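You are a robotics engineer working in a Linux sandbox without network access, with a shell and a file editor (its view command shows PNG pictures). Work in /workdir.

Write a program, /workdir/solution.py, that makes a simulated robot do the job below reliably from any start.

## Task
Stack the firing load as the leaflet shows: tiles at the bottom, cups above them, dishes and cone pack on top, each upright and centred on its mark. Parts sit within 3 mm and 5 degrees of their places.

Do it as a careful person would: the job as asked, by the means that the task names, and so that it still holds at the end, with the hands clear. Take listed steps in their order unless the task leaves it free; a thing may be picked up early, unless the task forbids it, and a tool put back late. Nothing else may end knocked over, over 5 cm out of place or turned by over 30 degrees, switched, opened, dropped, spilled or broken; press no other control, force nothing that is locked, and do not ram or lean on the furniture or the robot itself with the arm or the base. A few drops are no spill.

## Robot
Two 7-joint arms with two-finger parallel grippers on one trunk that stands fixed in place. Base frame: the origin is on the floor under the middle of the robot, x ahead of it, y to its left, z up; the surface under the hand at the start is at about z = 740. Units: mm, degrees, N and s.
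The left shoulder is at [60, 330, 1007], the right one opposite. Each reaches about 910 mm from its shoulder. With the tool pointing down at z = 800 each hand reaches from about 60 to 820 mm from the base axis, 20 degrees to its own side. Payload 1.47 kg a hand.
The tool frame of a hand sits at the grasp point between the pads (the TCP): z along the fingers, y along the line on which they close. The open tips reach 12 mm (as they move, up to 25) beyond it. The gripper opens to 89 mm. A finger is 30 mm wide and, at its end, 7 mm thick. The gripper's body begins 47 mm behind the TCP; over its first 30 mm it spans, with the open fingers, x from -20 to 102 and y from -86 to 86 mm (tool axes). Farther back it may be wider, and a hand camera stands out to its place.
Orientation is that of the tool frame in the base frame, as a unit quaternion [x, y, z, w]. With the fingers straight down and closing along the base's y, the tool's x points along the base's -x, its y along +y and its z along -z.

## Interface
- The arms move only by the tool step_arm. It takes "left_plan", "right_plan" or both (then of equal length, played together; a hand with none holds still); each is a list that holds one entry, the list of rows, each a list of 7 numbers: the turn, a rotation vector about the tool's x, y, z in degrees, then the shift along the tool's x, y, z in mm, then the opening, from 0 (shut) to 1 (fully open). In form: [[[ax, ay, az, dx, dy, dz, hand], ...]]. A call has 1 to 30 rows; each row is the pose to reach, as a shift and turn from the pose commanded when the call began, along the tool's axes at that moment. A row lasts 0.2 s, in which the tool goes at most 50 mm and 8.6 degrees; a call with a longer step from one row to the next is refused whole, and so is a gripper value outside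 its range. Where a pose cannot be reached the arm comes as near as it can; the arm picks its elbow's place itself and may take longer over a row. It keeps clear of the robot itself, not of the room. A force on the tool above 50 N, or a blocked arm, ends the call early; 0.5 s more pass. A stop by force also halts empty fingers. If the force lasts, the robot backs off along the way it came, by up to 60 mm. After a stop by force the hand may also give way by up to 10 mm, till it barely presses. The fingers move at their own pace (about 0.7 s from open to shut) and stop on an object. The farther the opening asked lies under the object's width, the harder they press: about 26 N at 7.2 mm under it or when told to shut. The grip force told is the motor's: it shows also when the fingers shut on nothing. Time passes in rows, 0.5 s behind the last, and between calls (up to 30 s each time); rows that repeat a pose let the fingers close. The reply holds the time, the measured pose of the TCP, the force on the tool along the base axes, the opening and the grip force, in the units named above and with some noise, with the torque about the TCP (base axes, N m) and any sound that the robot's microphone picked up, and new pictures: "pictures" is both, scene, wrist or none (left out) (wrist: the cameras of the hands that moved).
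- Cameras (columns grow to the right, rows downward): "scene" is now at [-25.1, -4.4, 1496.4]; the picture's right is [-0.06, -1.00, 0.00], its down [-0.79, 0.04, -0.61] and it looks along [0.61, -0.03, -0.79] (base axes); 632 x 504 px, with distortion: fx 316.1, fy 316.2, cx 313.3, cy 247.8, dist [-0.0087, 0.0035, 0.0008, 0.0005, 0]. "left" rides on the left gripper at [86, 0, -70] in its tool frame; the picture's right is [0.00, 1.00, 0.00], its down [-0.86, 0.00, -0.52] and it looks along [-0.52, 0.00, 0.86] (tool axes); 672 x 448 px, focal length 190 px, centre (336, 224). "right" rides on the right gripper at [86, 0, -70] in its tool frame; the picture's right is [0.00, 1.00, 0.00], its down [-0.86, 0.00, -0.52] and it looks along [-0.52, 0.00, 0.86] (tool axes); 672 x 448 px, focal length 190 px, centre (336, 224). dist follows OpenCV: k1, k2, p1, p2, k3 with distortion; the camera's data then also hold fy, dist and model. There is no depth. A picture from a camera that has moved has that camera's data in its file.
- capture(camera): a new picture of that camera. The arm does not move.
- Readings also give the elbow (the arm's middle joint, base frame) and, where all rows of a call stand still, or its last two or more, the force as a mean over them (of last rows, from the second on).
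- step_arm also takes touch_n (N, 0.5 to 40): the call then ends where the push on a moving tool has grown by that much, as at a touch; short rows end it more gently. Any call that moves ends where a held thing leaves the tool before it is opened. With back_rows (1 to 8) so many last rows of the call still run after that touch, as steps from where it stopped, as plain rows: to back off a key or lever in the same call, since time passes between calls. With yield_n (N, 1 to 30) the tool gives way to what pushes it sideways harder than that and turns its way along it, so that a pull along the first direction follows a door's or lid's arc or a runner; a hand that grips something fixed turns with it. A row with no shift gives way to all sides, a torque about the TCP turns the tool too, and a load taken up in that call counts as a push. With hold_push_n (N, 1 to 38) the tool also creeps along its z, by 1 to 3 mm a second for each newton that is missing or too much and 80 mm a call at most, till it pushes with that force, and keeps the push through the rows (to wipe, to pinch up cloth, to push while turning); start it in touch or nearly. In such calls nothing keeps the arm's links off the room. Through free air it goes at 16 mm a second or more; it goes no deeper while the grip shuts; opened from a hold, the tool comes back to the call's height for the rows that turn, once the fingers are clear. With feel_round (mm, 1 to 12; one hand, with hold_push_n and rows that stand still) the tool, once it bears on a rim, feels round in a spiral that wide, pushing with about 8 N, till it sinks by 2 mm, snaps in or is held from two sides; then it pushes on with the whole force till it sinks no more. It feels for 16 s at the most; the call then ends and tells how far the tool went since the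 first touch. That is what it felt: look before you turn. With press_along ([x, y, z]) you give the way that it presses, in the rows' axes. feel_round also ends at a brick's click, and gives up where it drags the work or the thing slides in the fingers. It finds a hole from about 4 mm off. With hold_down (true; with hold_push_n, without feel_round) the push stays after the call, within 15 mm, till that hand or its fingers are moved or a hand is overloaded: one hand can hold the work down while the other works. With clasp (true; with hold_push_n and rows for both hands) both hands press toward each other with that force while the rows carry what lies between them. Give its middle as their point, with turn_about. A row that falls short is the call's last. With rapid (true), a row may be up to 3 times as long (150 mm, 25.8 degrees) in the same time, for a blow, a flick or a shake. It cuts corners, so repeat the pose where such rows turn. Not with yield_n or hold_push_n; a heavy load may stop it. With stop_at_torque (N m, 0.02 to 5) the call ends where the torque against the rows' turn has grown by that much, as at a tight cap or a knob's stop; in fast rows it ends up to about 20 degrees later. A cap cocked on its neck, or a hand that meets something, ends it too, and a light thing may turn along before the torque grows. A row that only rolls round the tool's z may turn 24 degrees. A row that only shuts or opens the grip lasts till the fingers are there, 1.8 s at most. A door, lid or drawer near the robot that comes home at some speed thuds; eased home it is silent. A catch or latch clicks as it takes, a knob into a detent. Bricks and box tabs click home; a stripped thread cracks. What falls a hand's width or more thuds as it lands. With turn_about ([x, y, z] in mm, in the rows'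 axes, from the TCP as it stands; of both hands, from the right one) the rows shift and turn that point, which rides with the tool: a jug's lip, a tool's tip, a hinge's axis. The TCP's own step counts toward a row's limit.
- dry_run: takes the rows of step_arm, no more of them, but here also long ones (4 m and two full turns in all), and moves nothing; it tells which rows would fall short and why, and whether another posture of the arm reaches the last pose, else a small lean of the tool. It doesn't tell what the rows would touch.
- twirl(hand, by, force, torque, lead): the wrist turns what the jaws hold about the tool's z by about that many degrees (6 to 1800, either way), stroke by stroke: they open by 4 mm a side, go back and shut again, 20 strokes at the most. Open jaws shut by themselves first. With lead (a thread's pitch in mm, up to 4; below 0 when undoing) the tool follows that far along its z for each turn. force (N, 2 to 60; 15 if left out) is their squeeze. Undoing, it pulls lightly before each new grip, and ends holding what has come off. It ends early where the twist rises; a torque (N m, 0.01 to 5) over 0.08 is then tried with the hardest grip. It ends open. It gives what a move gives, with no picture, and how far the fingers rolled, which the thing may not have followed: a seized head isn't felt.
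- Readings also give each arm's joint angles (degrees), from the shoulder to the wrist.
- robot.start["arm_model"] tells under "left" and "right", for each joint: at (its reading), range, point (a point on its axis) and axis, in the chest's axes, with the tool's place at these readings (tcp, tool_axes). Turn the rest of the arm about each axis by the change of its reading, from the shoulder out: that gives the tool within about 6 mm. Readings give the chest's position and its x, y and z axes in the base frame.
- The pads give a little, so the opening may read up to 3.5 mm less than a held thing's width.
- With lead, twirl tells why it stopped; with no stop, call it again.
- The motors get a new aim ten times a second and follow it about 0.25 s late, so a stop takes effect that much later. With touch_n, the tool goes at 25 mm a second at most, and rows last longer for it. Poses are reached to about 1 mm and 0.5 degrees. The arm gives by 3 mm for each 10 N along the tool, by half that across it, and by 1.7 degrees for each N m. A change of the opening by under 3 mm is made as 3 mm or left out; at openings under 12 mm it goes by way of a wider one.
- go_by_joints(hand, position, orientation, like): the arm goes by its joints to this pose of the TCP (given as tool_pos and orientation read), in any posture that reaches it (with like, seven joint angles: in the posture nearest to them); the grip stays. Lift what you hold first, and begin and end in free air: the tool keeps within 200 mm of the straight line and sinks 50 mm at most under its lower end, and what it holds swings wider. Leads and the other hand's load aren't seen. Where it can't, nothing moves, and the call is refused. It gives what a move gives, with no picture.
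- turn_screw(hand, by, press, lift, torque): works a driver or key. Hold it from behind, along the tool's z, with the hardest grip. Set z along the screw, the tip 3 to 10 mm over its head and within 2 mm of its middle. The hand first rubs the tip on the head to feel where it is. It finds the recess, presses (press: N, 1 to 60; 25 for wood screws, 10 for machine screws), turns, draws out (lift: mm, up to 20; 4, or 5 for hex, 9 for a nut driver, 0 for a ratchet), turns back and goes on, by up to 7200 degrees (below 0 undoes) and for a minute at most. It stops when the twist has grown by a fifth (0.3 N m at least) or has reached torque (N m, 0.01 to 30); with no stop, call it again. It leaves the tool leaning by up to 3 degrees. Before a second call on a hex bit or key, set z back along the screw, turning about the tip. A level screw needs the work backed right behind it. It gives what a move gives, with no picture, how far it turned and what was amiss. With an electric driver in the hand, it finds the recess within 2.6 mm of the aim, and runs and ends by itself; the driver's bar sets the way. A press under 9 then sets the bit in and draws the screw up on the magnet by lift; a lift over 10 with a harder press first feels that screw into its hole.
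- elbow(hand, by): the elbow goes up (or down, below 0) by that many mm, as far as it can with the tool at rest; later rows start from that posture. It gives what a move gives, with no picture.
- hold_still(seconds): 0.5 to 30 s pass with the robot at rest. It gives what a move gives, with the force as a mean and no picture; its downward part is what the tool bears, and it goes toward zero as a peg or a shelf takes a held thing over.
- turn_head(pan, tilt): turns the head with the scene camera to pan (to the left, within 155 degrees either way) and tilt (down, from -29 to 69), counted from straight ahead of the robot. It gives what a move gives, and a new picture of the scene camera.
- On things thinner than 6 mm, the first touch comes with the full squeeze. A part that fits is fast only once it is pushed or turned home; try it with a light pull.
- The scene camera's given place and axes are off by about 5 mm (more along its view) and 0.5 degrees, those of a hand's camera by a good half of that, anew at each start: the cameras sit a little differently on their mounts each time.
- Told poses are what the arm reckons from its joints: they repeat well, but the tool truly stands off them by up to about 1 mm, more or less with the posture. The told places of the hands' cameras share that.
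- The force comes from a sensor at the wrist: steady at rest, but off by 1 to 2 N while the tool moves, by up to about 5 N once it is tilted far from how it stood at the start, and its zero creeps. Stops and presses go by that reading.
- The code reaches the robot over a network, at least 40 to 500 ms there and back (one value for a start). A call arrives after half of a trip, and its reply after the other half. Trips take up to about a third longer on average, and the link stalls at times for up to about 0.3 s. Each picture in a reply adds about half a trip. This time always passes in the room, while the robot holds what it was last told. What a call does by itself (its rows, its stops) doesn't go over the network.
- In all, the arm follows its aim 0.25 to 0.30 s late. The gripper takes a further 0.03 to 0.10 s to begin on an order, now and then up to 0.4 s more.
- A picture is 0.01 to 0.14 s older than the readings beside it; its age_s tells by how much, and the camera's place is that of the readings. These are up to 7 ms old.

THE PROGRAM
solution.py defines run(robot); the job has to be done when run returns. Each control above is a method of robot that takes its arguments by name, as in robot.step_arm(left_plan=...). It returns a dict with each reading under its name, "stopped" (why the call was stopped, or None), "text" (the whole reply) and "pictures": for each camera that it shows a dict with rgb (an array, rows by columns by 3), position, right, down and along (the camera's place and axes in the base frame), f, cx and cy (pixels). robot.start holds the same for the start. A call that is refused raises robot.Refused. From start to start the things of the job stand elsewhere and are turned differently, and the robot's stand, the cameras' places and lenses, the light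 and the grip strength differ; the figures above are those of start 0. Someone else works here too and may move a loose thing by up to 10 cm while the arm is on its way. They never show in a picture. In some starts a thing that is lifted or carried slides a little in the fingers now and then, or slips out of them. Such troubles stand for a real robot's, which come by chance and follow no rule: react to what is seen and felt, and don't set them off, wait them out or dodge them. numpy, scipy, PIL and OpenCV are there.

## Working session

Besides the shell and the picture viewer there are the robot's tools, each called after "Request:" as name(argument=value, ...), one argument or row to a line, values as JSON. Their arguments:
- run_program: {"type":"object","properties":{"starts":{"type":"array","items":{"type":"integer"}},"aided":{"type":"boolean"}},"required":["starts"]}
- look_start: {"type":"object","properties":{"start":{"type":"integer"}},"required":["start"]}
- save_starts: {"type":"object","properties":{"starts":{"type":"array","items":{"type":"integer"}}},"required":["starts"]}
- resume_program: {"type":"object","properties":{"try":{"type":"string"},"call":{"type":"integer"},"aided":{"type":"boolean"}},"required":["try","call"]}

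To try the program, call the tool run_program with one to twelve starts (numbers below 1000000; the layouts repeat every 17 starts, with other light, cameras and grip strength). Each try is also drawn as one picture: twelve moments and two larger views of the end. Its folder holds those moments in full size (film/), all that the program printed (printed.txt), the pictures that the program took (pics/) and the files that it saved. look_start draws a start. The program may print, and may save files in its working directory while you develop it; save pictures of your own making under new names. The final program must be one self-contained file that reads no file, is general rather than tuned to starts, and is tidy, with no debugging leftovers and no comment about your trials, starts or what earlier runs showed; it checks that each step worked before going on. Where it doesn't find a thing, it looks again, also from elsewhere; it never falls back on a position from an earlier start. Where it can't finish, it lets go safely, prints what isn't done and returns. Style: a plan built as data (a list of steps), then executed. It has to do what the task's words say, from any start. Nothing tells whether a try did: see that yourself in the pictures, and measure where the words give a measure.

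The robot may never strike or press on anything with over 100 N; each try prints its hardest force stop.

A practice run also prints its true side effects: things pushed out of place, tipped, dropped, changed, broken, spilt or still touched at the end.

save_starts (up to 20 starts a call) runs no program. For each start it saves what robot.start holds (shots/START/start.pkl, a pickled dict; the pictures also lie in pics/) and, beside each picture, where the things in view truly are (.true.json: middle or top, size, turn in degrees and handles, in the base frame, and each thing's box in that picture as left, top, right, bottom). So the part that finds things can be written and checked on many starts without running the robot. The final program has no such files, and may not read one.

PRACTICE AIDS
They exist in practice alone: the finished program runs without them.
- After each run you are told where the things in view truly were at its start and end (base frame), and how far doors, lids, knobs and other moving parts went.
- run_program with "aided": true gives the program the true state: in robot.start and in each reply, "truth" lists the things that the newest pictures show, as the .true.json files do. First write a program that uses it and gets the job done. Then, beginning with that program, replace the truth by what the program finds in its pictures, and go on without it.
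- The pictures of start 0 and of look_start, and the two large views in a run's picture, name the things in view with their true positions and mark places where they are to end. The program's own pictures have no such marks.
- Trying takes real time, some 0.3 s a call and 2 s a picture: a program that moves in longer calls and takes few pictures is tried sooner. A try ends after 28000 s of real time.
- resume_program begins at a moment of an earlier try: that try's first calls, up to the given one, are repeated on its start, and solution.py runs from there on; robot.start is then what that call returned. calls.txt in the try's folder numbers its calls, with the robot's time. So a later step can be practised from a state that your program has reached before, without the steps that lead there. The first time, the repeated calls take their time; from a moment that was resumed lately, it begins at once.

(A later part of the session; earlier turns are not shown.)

```bash
cd /workdir; cat src/20_fit.py
```

```text
# ------------------------------------------------------------------------------------------
# Pictures, and fitting a part's outlines to them
# ------------------------------------------------------------------------------------------

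SLIDE = np.eye(6)[[0, 1]]
SLIDE_AND_TURN = np.eye(6)[[0, 1, 5]]
LEVEL = np.eye(6)[[0, 1, 5, 2]]
FREE = np.eye(6)
PROFILE_STEP = 0.5


class Picture:
    """A picture with its camera.  All pictures of one camera share its `mount`, the shift and turn
    in its axes by which it truly stands off its told pose, and the `gains` that undo its colour cast."""

    def __init__(self, data, mount, gains, blockers):
        self.rgb = np.asarray(data["rgb"], np.uint8)[..., :3]
        self.focal = np.array([data["f"], data.get("fy", data["f"])], float)
        self.centre = np.array([data["cx"], data["cy"]], float)
        self.lens = np.array([[self.focal[0], 0, self.centre[0]], [0, self.focal[1], self.centre[1]], [0, 0, 1]])
        if data.get("dist") is not None:
            self.rgb = cv2.undistort(self.rgb, self.lens, np.asarray(data["dist"], float))
        left, _, right = np.linalg.svd(np.column_stack([data["right"], data["down"], data["along"]]))
        self.told = pose(data["position"], left @ right)
        self.mount, self.gains, self.blockers = mount, gains, blockers
        self.height, self.width = self.rgb.shape[:2]

    @property
    def camera(self):
        return self.told @ pose(self.mount[:3], turn(self.mount[3:]))

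    @property
    def eye(self):
        return self.camera[:3, 3]

    def project(self, points):
        local = apply(inverse(self.camera), points)
        return local[..., :2] / np.maximum(local[..., 2:], 1e-3) * self.focal + self.centre

    def ground(self, pixels, z):
        """Where the rays through the pixels meet a level plane."""
        flat = (np.asarray(pixels, float) - self.centre) / self.focal
        rays = np.concatenate([flat, np.ones(flat.shape[:-1] + (1,))], -1) @ self.camera[:3, :3].T
        return self.eye + rays * (z - self.eye[2]) / np.minimum(rays[..., 2:], -1e-3)

    def blank(self, image, corners):
        """Sets to zero the pixels on which a convex body with these corners shows."""
        if apply(inverse(self.camera), corners)[:, 2].min() > 5.0:
            cv2.fillConvexPoly(image, cv2.convexHull(np.round(self.project(corners)).astype(np.int32)), 0)

    @cached_property
    def bricks(self):
        """The brick channel, without the shelf's thin red lines."""
        image = self.rgb.astype(np.float32) @ np.float32(self.gains * CHANNELS["brick"])
        return cv2.morphologyEx(blur(image, 0.5), cv2.MORPH_OPEN, np.ones((5, 5)))

    def read(self, channel, pixels):
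        if channel == "brick":
            return sample(self.bricks, pixels)
        return sample(self.rgb, pixels) @ (self.gains * CHANNELS[channel])

    def sees(self, points, others=(), margin=3.0):
        """Which points are in the picture and hidden neither by the hand nor by other things."""
        pixels = self.project(points)
        seen = (pixels > margin).all(1) & (pixels < (self.width - margin, self.height - margin)).all(1)
        screens = list(self.blockers) + [(t.pose, solid) for t in others for solid in t.kind.solids]
        eye = self.eye
        for frame, solid in screens:
            back = inverse(frame)
            seen &= ~solid.hides(apply(back, points), apply(back, eye), -0.3)
        return seen


def sample(image, pixels, border=cv2.BORDER_REPLICATE):
    pixels = np.asarray(pixels, np.float32)
    return cv2.remap(image, pixels[..., 0], pixels[..., 1], cv2.INTER_LINEAR, borderMode=border)


class Trace:
    """The visible outline points of a part in one picture, and how much the picture looks like
    the edge in question at each offset across the outline."""

    def __init__(self, picture, kind, frame, others, span):
        self.picture = picture
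        eye = apply(inverse(frame), picture.eye)
        edges = [e for e in kind.edges(eye) if len(e.points)]
        local = np.vstack([e.points for e in edges])
        group = np.concatenate([np.full(len(e.points), i) for i, e in enumerate(edges)])
        points = apply(frame, local)
        along = np.vstack([e.along for e in edges]) @ frame[:3, :3].T
        outward = np.vstack([e.outward for e in edges]) @ frame[:3, :3].T
        seen = picture.sees(points + 0.8 * outward * (1, 1, 0) + 0.5 * UP, others)
        for solid in kind.solids if len(kind.solids) > 1 else ():
            seen &= ~solid.hides(local, eye, -1.5)
        self.total = len(local)
        self.local, points, group = local[seen], points[seen], group[seen]
        self.pixels = picture.project(points)
        tangent = unit(picture.project(points + 0.1 * along[seen]) - self.pixels)
        self.normal = tangent[:, ::-1] * (1, -1)
        away = ((picture.project(points + 0.1 * outward[seen]) - self.pixels) * self.normal).sum(1)
        self.normal *= np.where(away < 0, -1.0, 1.0)[:, None]
        half = int(np.ceil(span / PROFILE_STEP)) + 6
        offsets = np.arange(-half, half + 1) * PROFILE_STEP
        response = np.zeros((len(points), len(offsets)))
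        for index, edge in enumerate(edges):
            rows = group == index
            if rows.any():
                line = self.pixels[rows, None] + offsets[:, None] * self.normal[rows, None]
                lines = [line + side * tangent[rows, None] for side in (-1, 0, 1)]
                response[rows] = np.max([self.respond(sum(picture.read(channel, l) for l in lines) / 3, style)
                                         for channel, style in edge.cues], axis=0)
        self.offsets, self.response = offsets[5:-5], response[:, 5:-5]

    @staticmethod
    def respond(profile, style):
        if style == "line":
            return 6.0 * gaussian_filter1d(profile, 2.0, order=2)
        slope = 2.0 * gaussian_filter1d(profile, 1.6, order=1)
        return {"rises": slope, "falls": -slope, "any": np.abs(slope)}[style]

    def across(self, frame):
        """How far the outline points lie across the traced outline when the part has that pose."""
        return ((self.picture.project(apply(frame, self.local)) - self.pixels) * self.normal).sum(1)

    def slopes(self, frame, twists):
        return np.column_stack([(self.across(nudged(frame, 0.01 * t)) - self.across(frame)) / 0.01 for t in twists])

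    def peaks(self, within):
        """Offset and weight of the best edge near each point."""
        response = self.response
        summit = np.zeros_like(response, bool)
        summit[:, 1:-1] = (response[:, 1:-1] >= response[:, :-2]) & (response[:, 1:-1] > response[:, 2:])
        merit = np.where(summit, np.sqrt(np.maximum(response, 0)), 0) * np.exp(-0.5 * (self.offsets / within) ** 2)
        best = np.clip(merit.argmax(1), 1, len(self.offsets) - 2)
        rows = np.arange(len(best))
        before, top, after = (response[rows, best + i] for i in (-1, 0, 1))
        fine = np.clip(0.5 * (before - after) / np.minimum(before - 2 * top + after, -1e-6), -1, 1)
        return self.offsets[best] + PROFILE_STEP * fine, np.where(summit[rows, best], edge_weight(top), 0.0)


def edge_weight(response):
    strength = np.maximum(response, 0) ** 2
    return strength / (strength + 3.0 ** 2)


@dataclass
class Fit:
    pose: np.ndarray
    match: float      # the share of the visible outline that lies on an edge in the pictures
    seen: float       # how many whole outlines' worth was visible

    def good(self, match=0.5, seen=0.3):
        return self.match >= match and self.seen >= seen


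def search(kind, frame, pictures, twists, spans, others=()):
    """The pose, on a grid along the twists, at which the outlines meet the most edges."""
    axes = [np.linspace(-span, span, 2 * min(int(np.ceil(span / 0.7)), 14 if len(spans) < 3 else 9) + 1)
            for span in spans]
    grid = np.stack(np.meshgrid(*axes, indexing="ij"), -1).reshape(-1, len(axes))
    score = -0.5 * ((grid / spans) ** 2).sum(1)
    for picture in pictures:
        scale = picture.focal[0] / np.linalg.norm(picture.eye - frame[:3, 3])
        trace = Trace(picture, kind, frame, others, 2.5 * scale * max(spans) + 2)
        if len(trace.local):
            merit = maximum_filter1d(np.log1p(np.maximum(trace.response, 0) ** 2 / 9.0), 2, axis=1)
            moves = (trace.slopes(frame, twists) @ grid.T - trace.offsets[0]) / PROFILE_STEP
            columns = np.clip(np.ceil(moves), 0, len(trace.offsets) - 1).astype(int)
            score += np.take_along_axis(merit, columns, 1).sum(0)
    return nudged(frame, grid[score.argmax()] @ twists)


def fit(kind, frame, pictures, twists=None, spans=None, others=(), stiffness=0.02):
    """Moves a part along the given twists till its outlines lie on the pictures' edges.
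    With spans, it first searches that far along each of the leading twists."""
    if twists is None:
        twists = SLIDE_AND_TURN if kind.symmetry else SLIDE
    if spans is not None:
        spans = np.array(spans[:len(twists)], float)
        frame = search(kind, frame, pictures, twists[:len(spans)], spans, others)
    moved = np.zeros(len(twists))
    for within in (2.0, 1.5, 1.0, 1.0):
        traces = [Trace(picture, kind, frame, others, 3.0) for picture in pictures]
        seen = sum(len(t.local) / t.total for t in traces)
        traces = [t for t in traces if len(t.local)]
        if not traces:
            return Fit(frame, 0.0, 0.0)
        offsets, weights = (np.concatenate(part) for part in zip(*(t.peaks(within) for t in traces)))
        slopes = np.vstack([t.slopes(frame, twists) for t in traces])
        step = robust_step(slopes, offsets, weights, within / 2, np.ones(len(twists)) * stiffness, moved)
        frame, moved = nudged(frame, step @ twists), moved + step
    match = np.mean((np.abs(offsets - slopes @ step) < 0.9) * np.minimum(2 * weights, 1))
    return Fit(frame, float(match), seen)


def fit_freely(kind, frame, pictures, others):
    """Fits a part that may lie anyhow, from a pose a few mm and degrees off."""
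    for spans in ((5.0, 9.0), (3.0, 5.0)):
        arm = frame[:3, :3] @ kind.middle
        axes = frame[:3, :3].T if kind.symmetry else frame[:3, :2].T
        turns = np.array([(*np.cross(arm, np.radians(axis)), *axis) for axis in axes])
        frame = search(kind, frame, pictures, FREE[:3], np.full(3, spans[0]), others)
        frame = search(kind, frame, pictures, turns, np.full(len(turns), spans[1] / (2 if kind is SHELF else 1)), others)
        found = fit(kind, frame, pictures, np.vstack([FREE[:3], turns]), None, others)
        frame = found.pose
    return found


def robust_step(slopes, offsets, weights, scale, stiffness, moved):
    """Least squares that discounts outliers, with a spring on each unknown."""
    step = np.zeros(slopes.shape[1])
    for _ in range(5):
        trust = weights / (1 + ((offsets - slopes @ step) / scale) ** 2)
        step = np.linalg.solve(slopes.T @ (trust[:, None] * slopes) + np.diag(stiffness),
                               slopes.T @ (trust * offsets) - stiffness * moved)
    return step


def balance(pictures, table_z):
    """Sets the gains of the camera that took these pictures so that the table shows a light grey."""
    spots = area(np.arange(340.0, 700.0, 20.0), np.arange(-400.0, 400.0, 20.0), table_z)
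    grey = np.median(np.vstack([sample(p.rgb, p.project(spots)[None])[0, p.sees(spots)] for p in pictures]), axis=0)
    pictures[0].gains[:] = max(grey.mean(), 120.0) / grey


def calibrate(pictures, shelves, table_z):
    """Finds how the cameras truly sit on the hands, and the table's height, from the shelves as
    seen in many poses.  Moves the mounts and the shelves, and returns the height."""
    mounts = list({id(p.mount): p.mount for p in pictures}.values())
    first_shelf, first_picture = 1 + 6 * len(mounts), 1 + 6 * len(mounts) + 3 * len(shelves)
    spread = [0.7] + [4.0, 4.0, 4.0, 0.5, 0.5, 0.5] * len(mounts) + [20.0] * 3 * len(shelves) + [0.3] * 3 * len(pictures)
    stiffness = 0.6 / np.square(spread)
    moved = np.zeros(len(spread))
    for span, within in ((10.0, None), (6.0, None), (4.0, 2.0), (3.0, 1.5), (3.0, 1.0), (3.0, 1.0)):
        rows, offsets, weights = [], [], []
        for p, picture in enumerate(pictures):
            m = next(i for i, mount in enumerate(mounts) if mount is picture.mount)
            for s, shelf in enumerate(shelves):
                others = [other for other in shelves if other is not shelf]
                frame = shelf.pose
                if within is None:
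                    alone = fit(shelf.kind, frame, [picture], LEVEL, (span, span, 2.0), others)
                    if not alone.good(0.6, 0.4):
                        continue
                    frame = alone.pose
                trace = Trace(picture, shelf.kind, frame, others, 4.0)
                if len(trace.local) < 0.3 * trace.total:
                    continue
                offset, weight = trace.peaks(within or 1.0)
                if np.mean((np.abs(offset) < 2.0) * weight) < 0.35:
                    continue
                here = trace.across(shelf.pose)
                slopes = trace.slopes(shelf.pose, FREE)
                row = np.zeros((len(offset), len(spread)))
                row[:, 0] = slopes[:, 2]
                for i in range(6):
                    picture.mount[i] += 0.01
                    row[:, 1 + 6 * m + i] = (trace.across(shelf.pose) - here) / 0.01
                    picture.mount[i] -= 0.01
                row[:, first_shelf + 3 * s:first_shelf + 3 * s + 3] = slopes[:, [0, 1, 5]]
                row[:, first_picture + 3 * p:first_picture + 3 * p + 3] = slopes[:, :3]
                rows.append(row)
                offsets.append(offset - here)
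                weights.append(weight)
        if len(rows) < 6:
            raise Setback("the shelves are not seen well enough to calibrate the cameras by")
        step = robust_step(np.vstack(rows), np.concatenate(offsets), np.concatenate(weights),
                           (within or 6.0) / 2, stiffness, moved)
        moved[:first_picture] += step[:first_picture]
        table_z += step[0]
        for m, mount in enumerate(mounts):
            mount += step[1 + 6 * m:7 + 6 * m]
        for s, shelf in enumerate(shelves):
            shelf.pose = nudged(shelf.pose, [*step[first_shelf + 3 * s:first_shelf + 3 * s + 3], step[0]] @ LEVEL)
    note("calibrated", table_z, *mounts, len(rows), step[first_picture:].std())  # DBG
    return table_z
```

```bash
cd /workdir; cat src/40_find.py
```

```text
# ------------------------------------------------------------------------------------------
# Finding the parts on the table
# ------------------------------------------------------------------------------------------

CELL = 2.0
MAP_CORNER = np.array([200.0, -720.0])
MAP_SIZE = (420, 720)       # cells along x and y
WORK_AREA = ((270.0, 790.0), (-600.0, 560.0))
TALL = 350.0                # taken as the height of whatever can't be seen over


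def to_cells(points):
    return (points[..., :2] - MAP_CORNER) / CELL


def to_picture(picture, z):
    """The homography from the cells, at a height, to the pixels."""
    to_base = np.array([(CELL, 0, MAP_CORNER[0]), (0, CELL, MAP_CORNER[1]), (0, 0, z), (0, 0, 1)])
    return picture.lens @ inverse(picture.camera)[:3] @ to_base


def footprint(corners):
    """The cells under a convex body."""
    cover = np.zeros(MAP_SIZE[::-1], np.uint8)
    cv2.fillConvexPoly(cover, cv2.convexHull(np.round(to_cells(corners)).astype(np.int32)), 1)
    return cover


def nearest(pictures, frame, count=6):
    """The pictures that show a spot from nearest by."""
    return sorted(pictures, key=lambda p: gap(p.camera, frame) + 1000.0 * (not p.sees(frame[None, :3, 3])[0]))[:count]


def summits(score, count, least, apart):
    """The highest cells of a map, at least that far apart, as (value, cell)."""
    for _ in range(count):
        cell = np.unravel_index(score.argmax(), score.shape)
        if score[cell] < least:
            return
        yield float(score[cell]), cell
        cv2.circle(score, (int(cell[1]), int(cell[0])), int(apart / CELL), -9.0, -1)


def blur(image, sigma):
    return cv2.GaussianBlur(image, (0, 0), sigma).reshape(image.shape)


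def tones(rgb, on_table):
    """Warmth, greenness and lightness of each pixel against those of the bare table round it."""
    full = np.log(rgb + 8) @ TO_TONE
    small, on_table = full[2::4, 2::4], on_table[2::4, 2::4]
    shown = small[on_table] if on_table.any() else small.reshape(-1, 3)
    shown = shown[shown[:, 2] > np.median(shown[:, 2]) - 0.5]
    bare = usual = np.median(shown[shown[:, 0] <= np.percentile(shown[:, 0], 60)], axis=0)
    for spread in ((0.08, 0.025, 0.25), (0.05, 0.02, 0.2), (0.05, 0.02, 0.2)):
        trust = (on_table * np.exp(-0.5 * (((small - bare) / spread) ** 2).sum(-1))).astype(np.float32)[..., None]
        total, weight = (blur(image, 7) + 0.05 * blur(image, 25) for image in (trust * small, trust))
        bare = (total + 0.002 * usual) / (weight + 0.002)
    return full - cv2.resize(bare, rgb.shape[1::-1])


def colour_shares(tone, clipped):
    """How surely each pixel shows each colour, from 0 to 255, and its lightness.  An overexposed
    channel only tells a least value; such a pixel counts as each of the bright colours that fits."""
    shares = {colour: share(tone, colour) for colour in COLOURS}
    glaring = clipped.any(-1)
    logs, fitting = tone[glaring] @ np.linalg.inv(TO_TONE), {}
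    for colour, usual in BRIGHT_COLOURS.items():
        excess = logs - usual
        least = np.maximum(excess.max(1), -0.14)
        most = np.minimum(np.where(clipped[glaring], np.inf, excess).min(1), 0.06)
        fitting[colour] = np.clip(2.5 - (least - most) / 0.05, 0, 1)
    rest = 1 - np.max(list(fitting.values()), axis=0)
    for colour, image in shares.items():
        image[glaring] = rest * image[glaring] + 255 * fitting.get(colour, 0.0)
    return {**shares, "light": np.uint8(np.clip(100 + 100 * tone[..., 2], 0, 255))}


def share(tone, colour):
    """How surely each pixel shows the colour, from 0 to 255."""
    low, high = np.array(COLOURS[colour], np.float32).T
    inside = np.clip(np.minimum(tone - low, high - tone) / (4 * np.array(COLOUR_BLUR, np.float32)) + 0.5, 0, 1)
    return np.uint8(255.4 * inside[..., 0] * inside[..., 1] * inside[..., 2])


class Survey:
    """Pictures from several sides, merged into level maps of how much each spot shows a colour."""

    def __init__(self, pictures, table_z, known=()):
        self.pictures, self.table_z = pictures, table_z
        self.things, self.layers = list(known), {}
        self.steepness, self.weights, self.shares = [], [], []
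        for picture in pictures:
            pixels = np.stack(np.meshgrid(np.arange(picture.width), np.arange(picture.height)), -1)
            ground = picture.ground(pixels, table_z)
            weight = np.uint8(np.ceil(255 * unit(ground - picture.eye)[..., 2] ** 2))
            for frame, solid in picture.blockers:
                picture.blank(weight, apply(frame, solid.corners()))
            on_table = (weight > 0) & (np.abs(ground[..., :2] - (530.0, 0.0)) < (220.0, 600.0)).all(-1)
            rgb = blur(picture.rgb.astype(np.float32), 0.7)
            fill = rgb / np.percentile(rgb[::3, ::3], 99.5, axis=(0, 1))
            self.steepness.append(weight)
            self.shares.append(colour_shares(tones(rgb, on_table & (fill.max(-1) < 0.95)), fill > 0.965))

    def focus(self, z):
        """Leaves out the pixels of the things found so far that stand higher than z."""
        self.leave_out([thing for thing in self.things if thing.top > z + 4.0])

    def leave_out(self, things):
        self.layers, self.weights = {}, [weight.copy() for weight in self.steepness]
        for thing in things:
            for (picture, weight), solid in product(zip(self.pictures, self.weights), thing.kind.solids):
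                picture.blank(weight, apply(thing.pose, solid.corners(2.0)))

    def merged(self, images, z):
        total = np.zeros(MAP_SIZE[::-1], np.float32)
        for picture, image in zip(self.pictures, images):
            total += cv2.warpPerspective(image, to_picture(picture, z), MAP_SIZE, flags=cv2.INTER_LINEAR | cv2.WARP_INVERSE_MAP)
        return total / 255

    def layer(self, colour, z, doubt=0.05):
        if (colour, z) not in self.layers:
            shown = (cv2.multiply(w, shares[colour], scale=1 / 255) for w, shares in zip(self.weights, self.shares))
            self.layers[colour, z] = self.merged(shown, z) / (self.merged(self.weights, z) + doubt)
        return self.layers[colour, z]

    def likeness(self, kind, z):
        """For each cell, how much it looks like a part standing there at best, and at which yaw."""
        best, yaws = np.full(MAP_SIZE[::-1], -9.0, np.float32), np.zeros(MAP_SIZE[::-1], np.float32)
        half = int(max(np.linalg.norm(patch.points[:, :2], axis=1).max() for patch in kind.patches) / CELL) + 1
        for yaw in np.arange(0.0, kind.symmetry or 1.0, 6.0):
            kernels = {}
            for patch in kind.patches:
                kernel = kernels.setdefault((patch.colour, z + round(patch.points[0, 2])), np.zeros((2 * half + 1,) * 2))
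                cells = np.round(apply(upright(0, 0, 0, yaw), patch.points) / CELL).astype(int) + half
                np.add.at(kernel, (cells[:, 1], cells[:, 0]), patch.weight / len(cells))
            score = sum(cv2.filter2D(self.layer(*key), -1, kernel) for key, kernel in kernels.items())
            yaws[score > best] = yaw
            best = np.maximum(best, score)
        return blur(best, 0.7), yaws

    def standing(self, kind, count):
        """The likeliest spots for a part upright on the table, as (likeness, fit of its outlines, kind)."""
        score, yaws = self.likeness(kind, self.table_z)
        for likeness, cell in summits(score, count, 0.55, 1.8 * kind.solids[0].narrow):
            spot = upright(*(MAP_CORNER + CELL * np.array(cell[::-1])), self.table_z, yaws[cell])
            near = nearest(self.pictures, spot)
            found = fit(kind, spot, near, spans=(5.0, 5.0, 5.0), others=self.things)
            if isinstance(kind, Shelf):
                # In glare its colours don't tell which way round it lies; its outlines do.
                reverse = fit(kind, found.pose @ upright(0, 0, 0, 180.0), near, others=self.things)
                note("  reverse", kind.name, found.match, reverse.match)  # DBG
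                found = reverse if reverse.match > max(found.match + 0.03, 0.6) else found
            if likeness > 0.8 and 0.4 < found.match < 0.8:
                leaning = fit_freely(kind, found.pose, near, self.things)
                if leaning.match > found.match + 0.1:
                    found = replace(leaning, pose=settled(kind, leaning.pose, [self.table_z]))
            note("  candidate", kind.name, likeness, found.pose[:3, 3], yaw_of(found.pose), found.match, found.seen)  # DBG
            yield likeness, found, kind

    def resemblance(self, kind, rotations, middles, pictures):
        """For many poses of a part, how well the pictures show its skin there, and not just beside it."""
        shown, total, spilt, beside = np.zeros((4, len(middles)))
        views = [(picture.lens @ inverse(picture.camera)[:3], weights, shares,
                  np.einsum("nji,nj->ni", rotations, unit(picture.eye - middles)).astype(np.float32))
                 for picture, weights, shares in zip(self.pictures, self.weights, self.shares) if picture in pictures]

        def look(patch, out):
            faces = np.broadcast_to(patch.faces, patch.points.shape).astype(np.float32)
            points = ((patch.points + out * faces - kind.middle) @ rotations.transpose(0, 2, 1) + middles[:, None]).astype(np.float32)
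            for projection, weights, shares, toward in views:
                pixels = cv2.perspectiveTransform(points, projection)
                yield toward @ faces.T, sample(weights, pixels, cv2.BORDER_CONSTANT) / 255, sample(shares[patch.colour], pixels) / 255

        for patch in kind.skin:
            for facing, weight, there in look(patch, 0.0):
                weight *= np.clip(3 * facing, 0, 1)
                shown += patch.weight * (weight * there).sum(1)
                total += max(patch.weight, 0) * weight.sum(1)
            for facing, weight, there in look(patch, 5.0) if patch.weight > 0 and patch.colour != "white" else ():
                weight *= np.clip(2 - 5 * np.abs(facing), 0, 1)
                spilt += (weight * there).sum(1)
                beside += weight.sum(1)
        lowest = ((kind.corners() - kind.middle) @ rotations[:, 2].T).min(0) + middles[:, 2]
        return shown / (total + 15.0) - 0.6 * spilt / (beside + 15.0) - 0.03 * np.maximum(self.table_z - 1.5 - lowest, 0)

    def evolve(self, kind, spot, pictures):
        """The pose near a spot that best shows a part's skin, and how well.  Many random poses are
        each improved by random steps, and the worse ones are dropped on the way."""
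        random, size = np.random.default_rng(0), np.linalg.norm(kind.corners() - kind.middle, axis=1).max()
        turns = Rotation.from_quat(random.normal(size=(60, 4)) * ((0.1, 0.1, 1, 1) if kind is SHELF else 1))
        middles = np.tile(spot, (60, 1))
        flips = Rotation.from_rotvec(np.pi * np.vstack([np.zeros((30, 3)), np.eye(3)]))
        for spread, count in zip(np.geomspace(0.3, 0.015, 20), np.geomspace(60, 3, 20).astype(int)):
            brood = 1000 // len(middles)
            parents = np.repeat(np.arange(len(middles)), brood)
            changed = np.arange(len(parents)) % brood > 0
            steps = (spread * changed * random.uniform(0.3, 1.5, len(parents)))[:, None] * random.normal(size=(len(parents), 6))
            middles = middles[parents] + min(0.6 * size, 40.0) * steps[:, :3]
            turns = Rotation.from_rotvec(steps[:, 3:]) * turns[parents] * flips[changed * random.integers(len(flips), size=len(parents))]
            scores = self.resemblance(kind, turns.as_matrix(), middles, pictures)
            best = scores.reshape(-1, brood).argmax(1) + np.arange(0, len(parents), brood)
            best = best[np.argsort(-scores[best])[:count]]
            middles, turns = middles[best], turns[best]
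        return float(scores.max()), pose(middles[0], turns[0].as_matrix()) @ pose(-kind.middle)

    def lying(self, kind, count, field):
        """The likeliest poses for a part that lies anyhow, as (likeness, fit of its outlines, kind)."""
        shelves_mislead = any(patch.colour == "clay" for patch in kind.skin)
        self.leave_out([thing for thing in self.things if shelves_mislead or not isinstance(thing.kind, Shelf)])
        for picture, weights in zip(self.pictures, self.weights):
            weights *= cv2.warpPerspective(np.uint8(field), to_picture(picture, self.table_z), weights.shape[::-1])
        levels = np.arange(self.table_z + 10.0, max([self.table_z + 30.0, *(t.top for t in self.things)]) + 15.0, 14.0)
        narrow = kind.solids[0].narrow
        signs = np.array([blur(sum(self.layer(colour, z, 1.0) for colour in kind.signals), 0.3 * narrow) for z in levels])
        for _, cell in summits(signs.max(0) * field, count, 0.1, 50.0):
            spot = pose((*(MAP_CORNER + CELL * np.array(cell[::-1])), levels[signs[:, cell[0], cell[1]].argmax()]))
            near = nearest(self.pictures, spot, 8)
            likeness, frame = self.evolve(kind, spot[:3, 3], near)
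            found = fit_freely(kind, frame, near[:6], self.things)
            note("  lying", kind.name, _, spot[:3, 3], likeness, apply(frame, kind.middle), tilt_of(frame), "fit", apply(found.pose, kind.middle), tilt_of(found.pose), found.match, found.seen)  # DBG
            yield likeness, found, kind

    def shading(self, kind, count, shelf):
        """The likeliest poses for a prop on a shelf, whose colour it shares; its shade gives it away."""
        self.focus(shelf.top)
        bare = footprint(apply(shelf.pose, shelf.kind.solids[0].corners(-5.0))) > 0
        if shelf.kind is SHELF:
            bare &= footprint(apply(shelf.pose, area((-27, 27), (-41, 41), 0.0))) == 0
            for peg in PEGS:
                bare &= footprint(apply(shelf.pose, ring(9.0, 0.0) + (*peg, 0.0))) == 0
        for thing in (thing for thing in self.things if thing.top > shelf.top + 4.0):
            bare &= footprint(apply(thing.pose, thing.kind.solids[0].corners(7.0))) == 0
        light = self.layer("light", shelf.top + 4.0, 1e-3)
        shade = blur(np.maximum(np.percentile(light[bare], 35) - light, 0) * bare, 3.0) if bare.any() else 0 * light
        lying = [kind.rest((90, 0, 0))] + [pose((0, 0, 12.0 * np.sin(np.radians(tilt))), turn((tilt, 0, 0))) for tilt in (20, 45)]
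        rests = [np.eye(4)] + [upright(0, 0, 0, yaw) @ rest for rest in lying for yaw in range(0, 360, 24)]
        for _, cell in summits(shade, count, 0.025, 22.0):
            spot = pose((*(MAP_CORNER + CELL * np.array(cell[::-1])), shelf.top))
            near = nearest(self.pictures, spot)
            fits = [fit(kind, spot @ rest, near[:4], SLIDE_AND_TURN, (12.0, 12.0, 10.0), self.things) for rest in rests]
            likeliest = sorted(fits, key=lambda f: -f.match)[:3]
            found = max((fit_freely(kind, f.pose, near, self.things) for f in likeliest), key=lambda f: f.match)
            note("  shelf", kind.name, 255 * _, spot[:3, 3], "fit", apply(found.pose, kind.middle), tilt_of(found.pose), found.match, found.seen)  # DBG
            yield 0.7, found, kind

    def missing(self, kinds=KIT):
        counts = {kind: KIT[kind] - sum(thing.kind is kind for thing in self.things) for kind in kinds}
        return {kind: count for kind, count in counts.items() if count > 0}

    def find_standing(self, kinds, by_colour=False):
        """Takes in the parts of these kinds that stand upright on the table; gives all found so far."""
        if self.missing(kinds):
            self.focus(self.table_z)
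            self.accept([candidate for kind, count in self.missing(kinds).items()
                         for candidate in self.standing(kind, count + 2)], by_colour)
        return self.things

    def find_strays(self, kinds, field):
        """Takes in the parts of these kinds that are still missing, however they lie in the field."""
        shelves = [thing for thing in self.things if isinstance(thing.kind, Shelf) and not thing.fallen]
        shelves = [shelf for shelf in shelves if not any(shelf.bears(other) and not other.fallen for other in shelves)]
        for search_at in (lambda kind, count: self.lying(kind, count + 3, field),
                          lambda kind, count: [c for shelf in shelves * isinstance(kind, Prop)
                                               for c in self.shading(kind, count + 2, shelf)]):
            candidates = [candidate for kind, count in self.missing(kinds).items() for candidate in search_at(kind, count)]
            for _, found, kind in candidates:
                found.pose = settled(kind, found.pose, [self.table_z] + [shelf.top for shelf in shelves])
            self.accept(candidates, least=1.3)

    def find_all(self, field):
        """The shelves first, as they may cover other things, and the props last, as they are the least distinct."""
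        shelves, pieces, props = (BASE, SHELF), (CUP, DISH, TILE, CONES), (TALL_PROP, SHORT_PROP)
        self.find_standing(shelves)
        self.find_strays((SHELF,), field)
        self.find_standing(pieces)
        self.find_standing(props)
        for kinds in (pieces, props):
            self.find_strays(kinds, field)
        for kinds in (pieces, props):
            self.find_standing(kinds)

    def accept(self, candidates, by_colour=False, least=1.48):
        """Takes in the convincing candidates, best first.  Going by colour alone does for the
        shelves while the cameras aren't calibrated, and the outlines don't yet fit closely."""
        merits = [(likeness + (0.7 if by_colour else found.match * found.good()), Thing(kind, found.pose))
                  for likeness, found, kind in candidates]
        for merit, thing in sorted(merits, key=lambda pair: -pair[0]):
            if merit >= least and self.missing([thing.kind]) and not any(overlap(thing, other) for other in self.things):
                self.things.append(thing)

    def blocked(self, height):
        """The cells that, at this height, are seen against something else than the table."""
        z = self.table_z + height
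        weight = self.merged(self.weights, z)
        return blur(weight / (weight + 0.05) - self.layer("table", z), 1.5) > 0.62

    def surroundings(self):
        """Where the table's top is, and how high at most whatever else there is stands over it."""
        self.focus(self.table_z)
        x, y = np.meshgrid(*(corner + CELL * np.arange(size) for corner, size in zip(MAP_CORNER, MAP_SIZE)))
        covered = self.blocked(0.0)
        before_table = (covered[np.abs(y[:, 0]) < 400].mean(0) > 0.4) & (x[0] < 450)
        floor = x < np.max(x[0][before_table], initial=x.min()) + 8.0
        covered &= ~floor
        heights, rising = np.zeros(covered.shape, np.float32), covered.copy()
        for level in (15.0, 30.0, 55.0, 90.0, 140.0):
            heights[rising] = level
            rising &= self.blocked(level)
        heights = np.minimum(heights, 45.0 + CELL * cv2.distanceTransform(np.uint8(covered), cv2.DIST_L2, 3))
        # The leaflet is the big thing that stands behind the parts.
        behind = cv2.morphologyEx(np.uint8(covered & (x > 640) & (x < 950)), cv2.MORPH_CLOSE, np.ones((15, 15)))
        for outline in cv2.findContours(behind, cv2.RETR_EXTERNAL, cv2.CHAIN_APPROX_SIMPLE)[0]:
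            _, row, _, rows = cv2.boundingRect(outline)
            if rows * CELL > 230 and abs(y[row + rows // 2, 0]) < 420:
                cv2.fillConvexPoly(heights, cv2.convexHull(np.vstack([outline, outline + (60, 0)])), TALL)
        return ~floor & (heights == 0), heights


def settled(kind, frame, levels):
    """A part's pose squared up to a plain rest on one of the level planes, if it is about that."""
    up = frame[2, :3]
    plumb = np.abs(up) == np.abs(up).max() if kind.symmetry or abs(up[2]) > 0.7 else np.array([1, 1, 0])
    rotation = Rotation.align_vectors([UP], [frame[:3, :3] @ (up * plumb)])[0].as_matrix() @ frame[:3, :3]
    square = pose(apply(frame, kind.middle), rotation) @ pose(-kind.middle)
    lowest = apply(square, kind.corners())[:, 2].min()
    square = shifted(square, (min(levels, key=lambda level: abs(level - lowest)) - lowest) * UP)
    body = kind.solids[0].corners()
    return square if np.abs(apply(square, body) - apply(frame, body)).max() < 4.5 else frame


def overlap(thing, other):
    """Whether one thing would be inside another."""
    body = thing.kind.solids[0]
    return other.kind.solids[0].distance(apply(inverse(other.pose), thing.middle)) < min(0.8 * body.narrow, body.high / 2 - 2.0)


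class Table:
    """What is believed to be on the table."""

    def __init__(self):
        self.z = 740.0
        self.things = []
        self.top = np.ones(MAP_SIZE[::-1], bool)        # where it is bare, but for the parts
        self.field = np.zeros(MAP_SIZE[::-1], bool)     # where a stray part may lie
        self.bulk = np.zeros(MAP_SIZE[::-1], np.float32)

    def update(self, survey):
        self.things = survey.things
        self.top, self.bulk = survey.surroundings()
        closed = cv2.morphologyEx(np.uint8(self.top), cv2.MORPH_CLOSE, np.ones((25, 25)))
        self.field |= (closed & footprint(area(*WORK_AREA, 0.0))) > 0

    def others(self, *things):
        return [t for t in self.things if t not in things]
```

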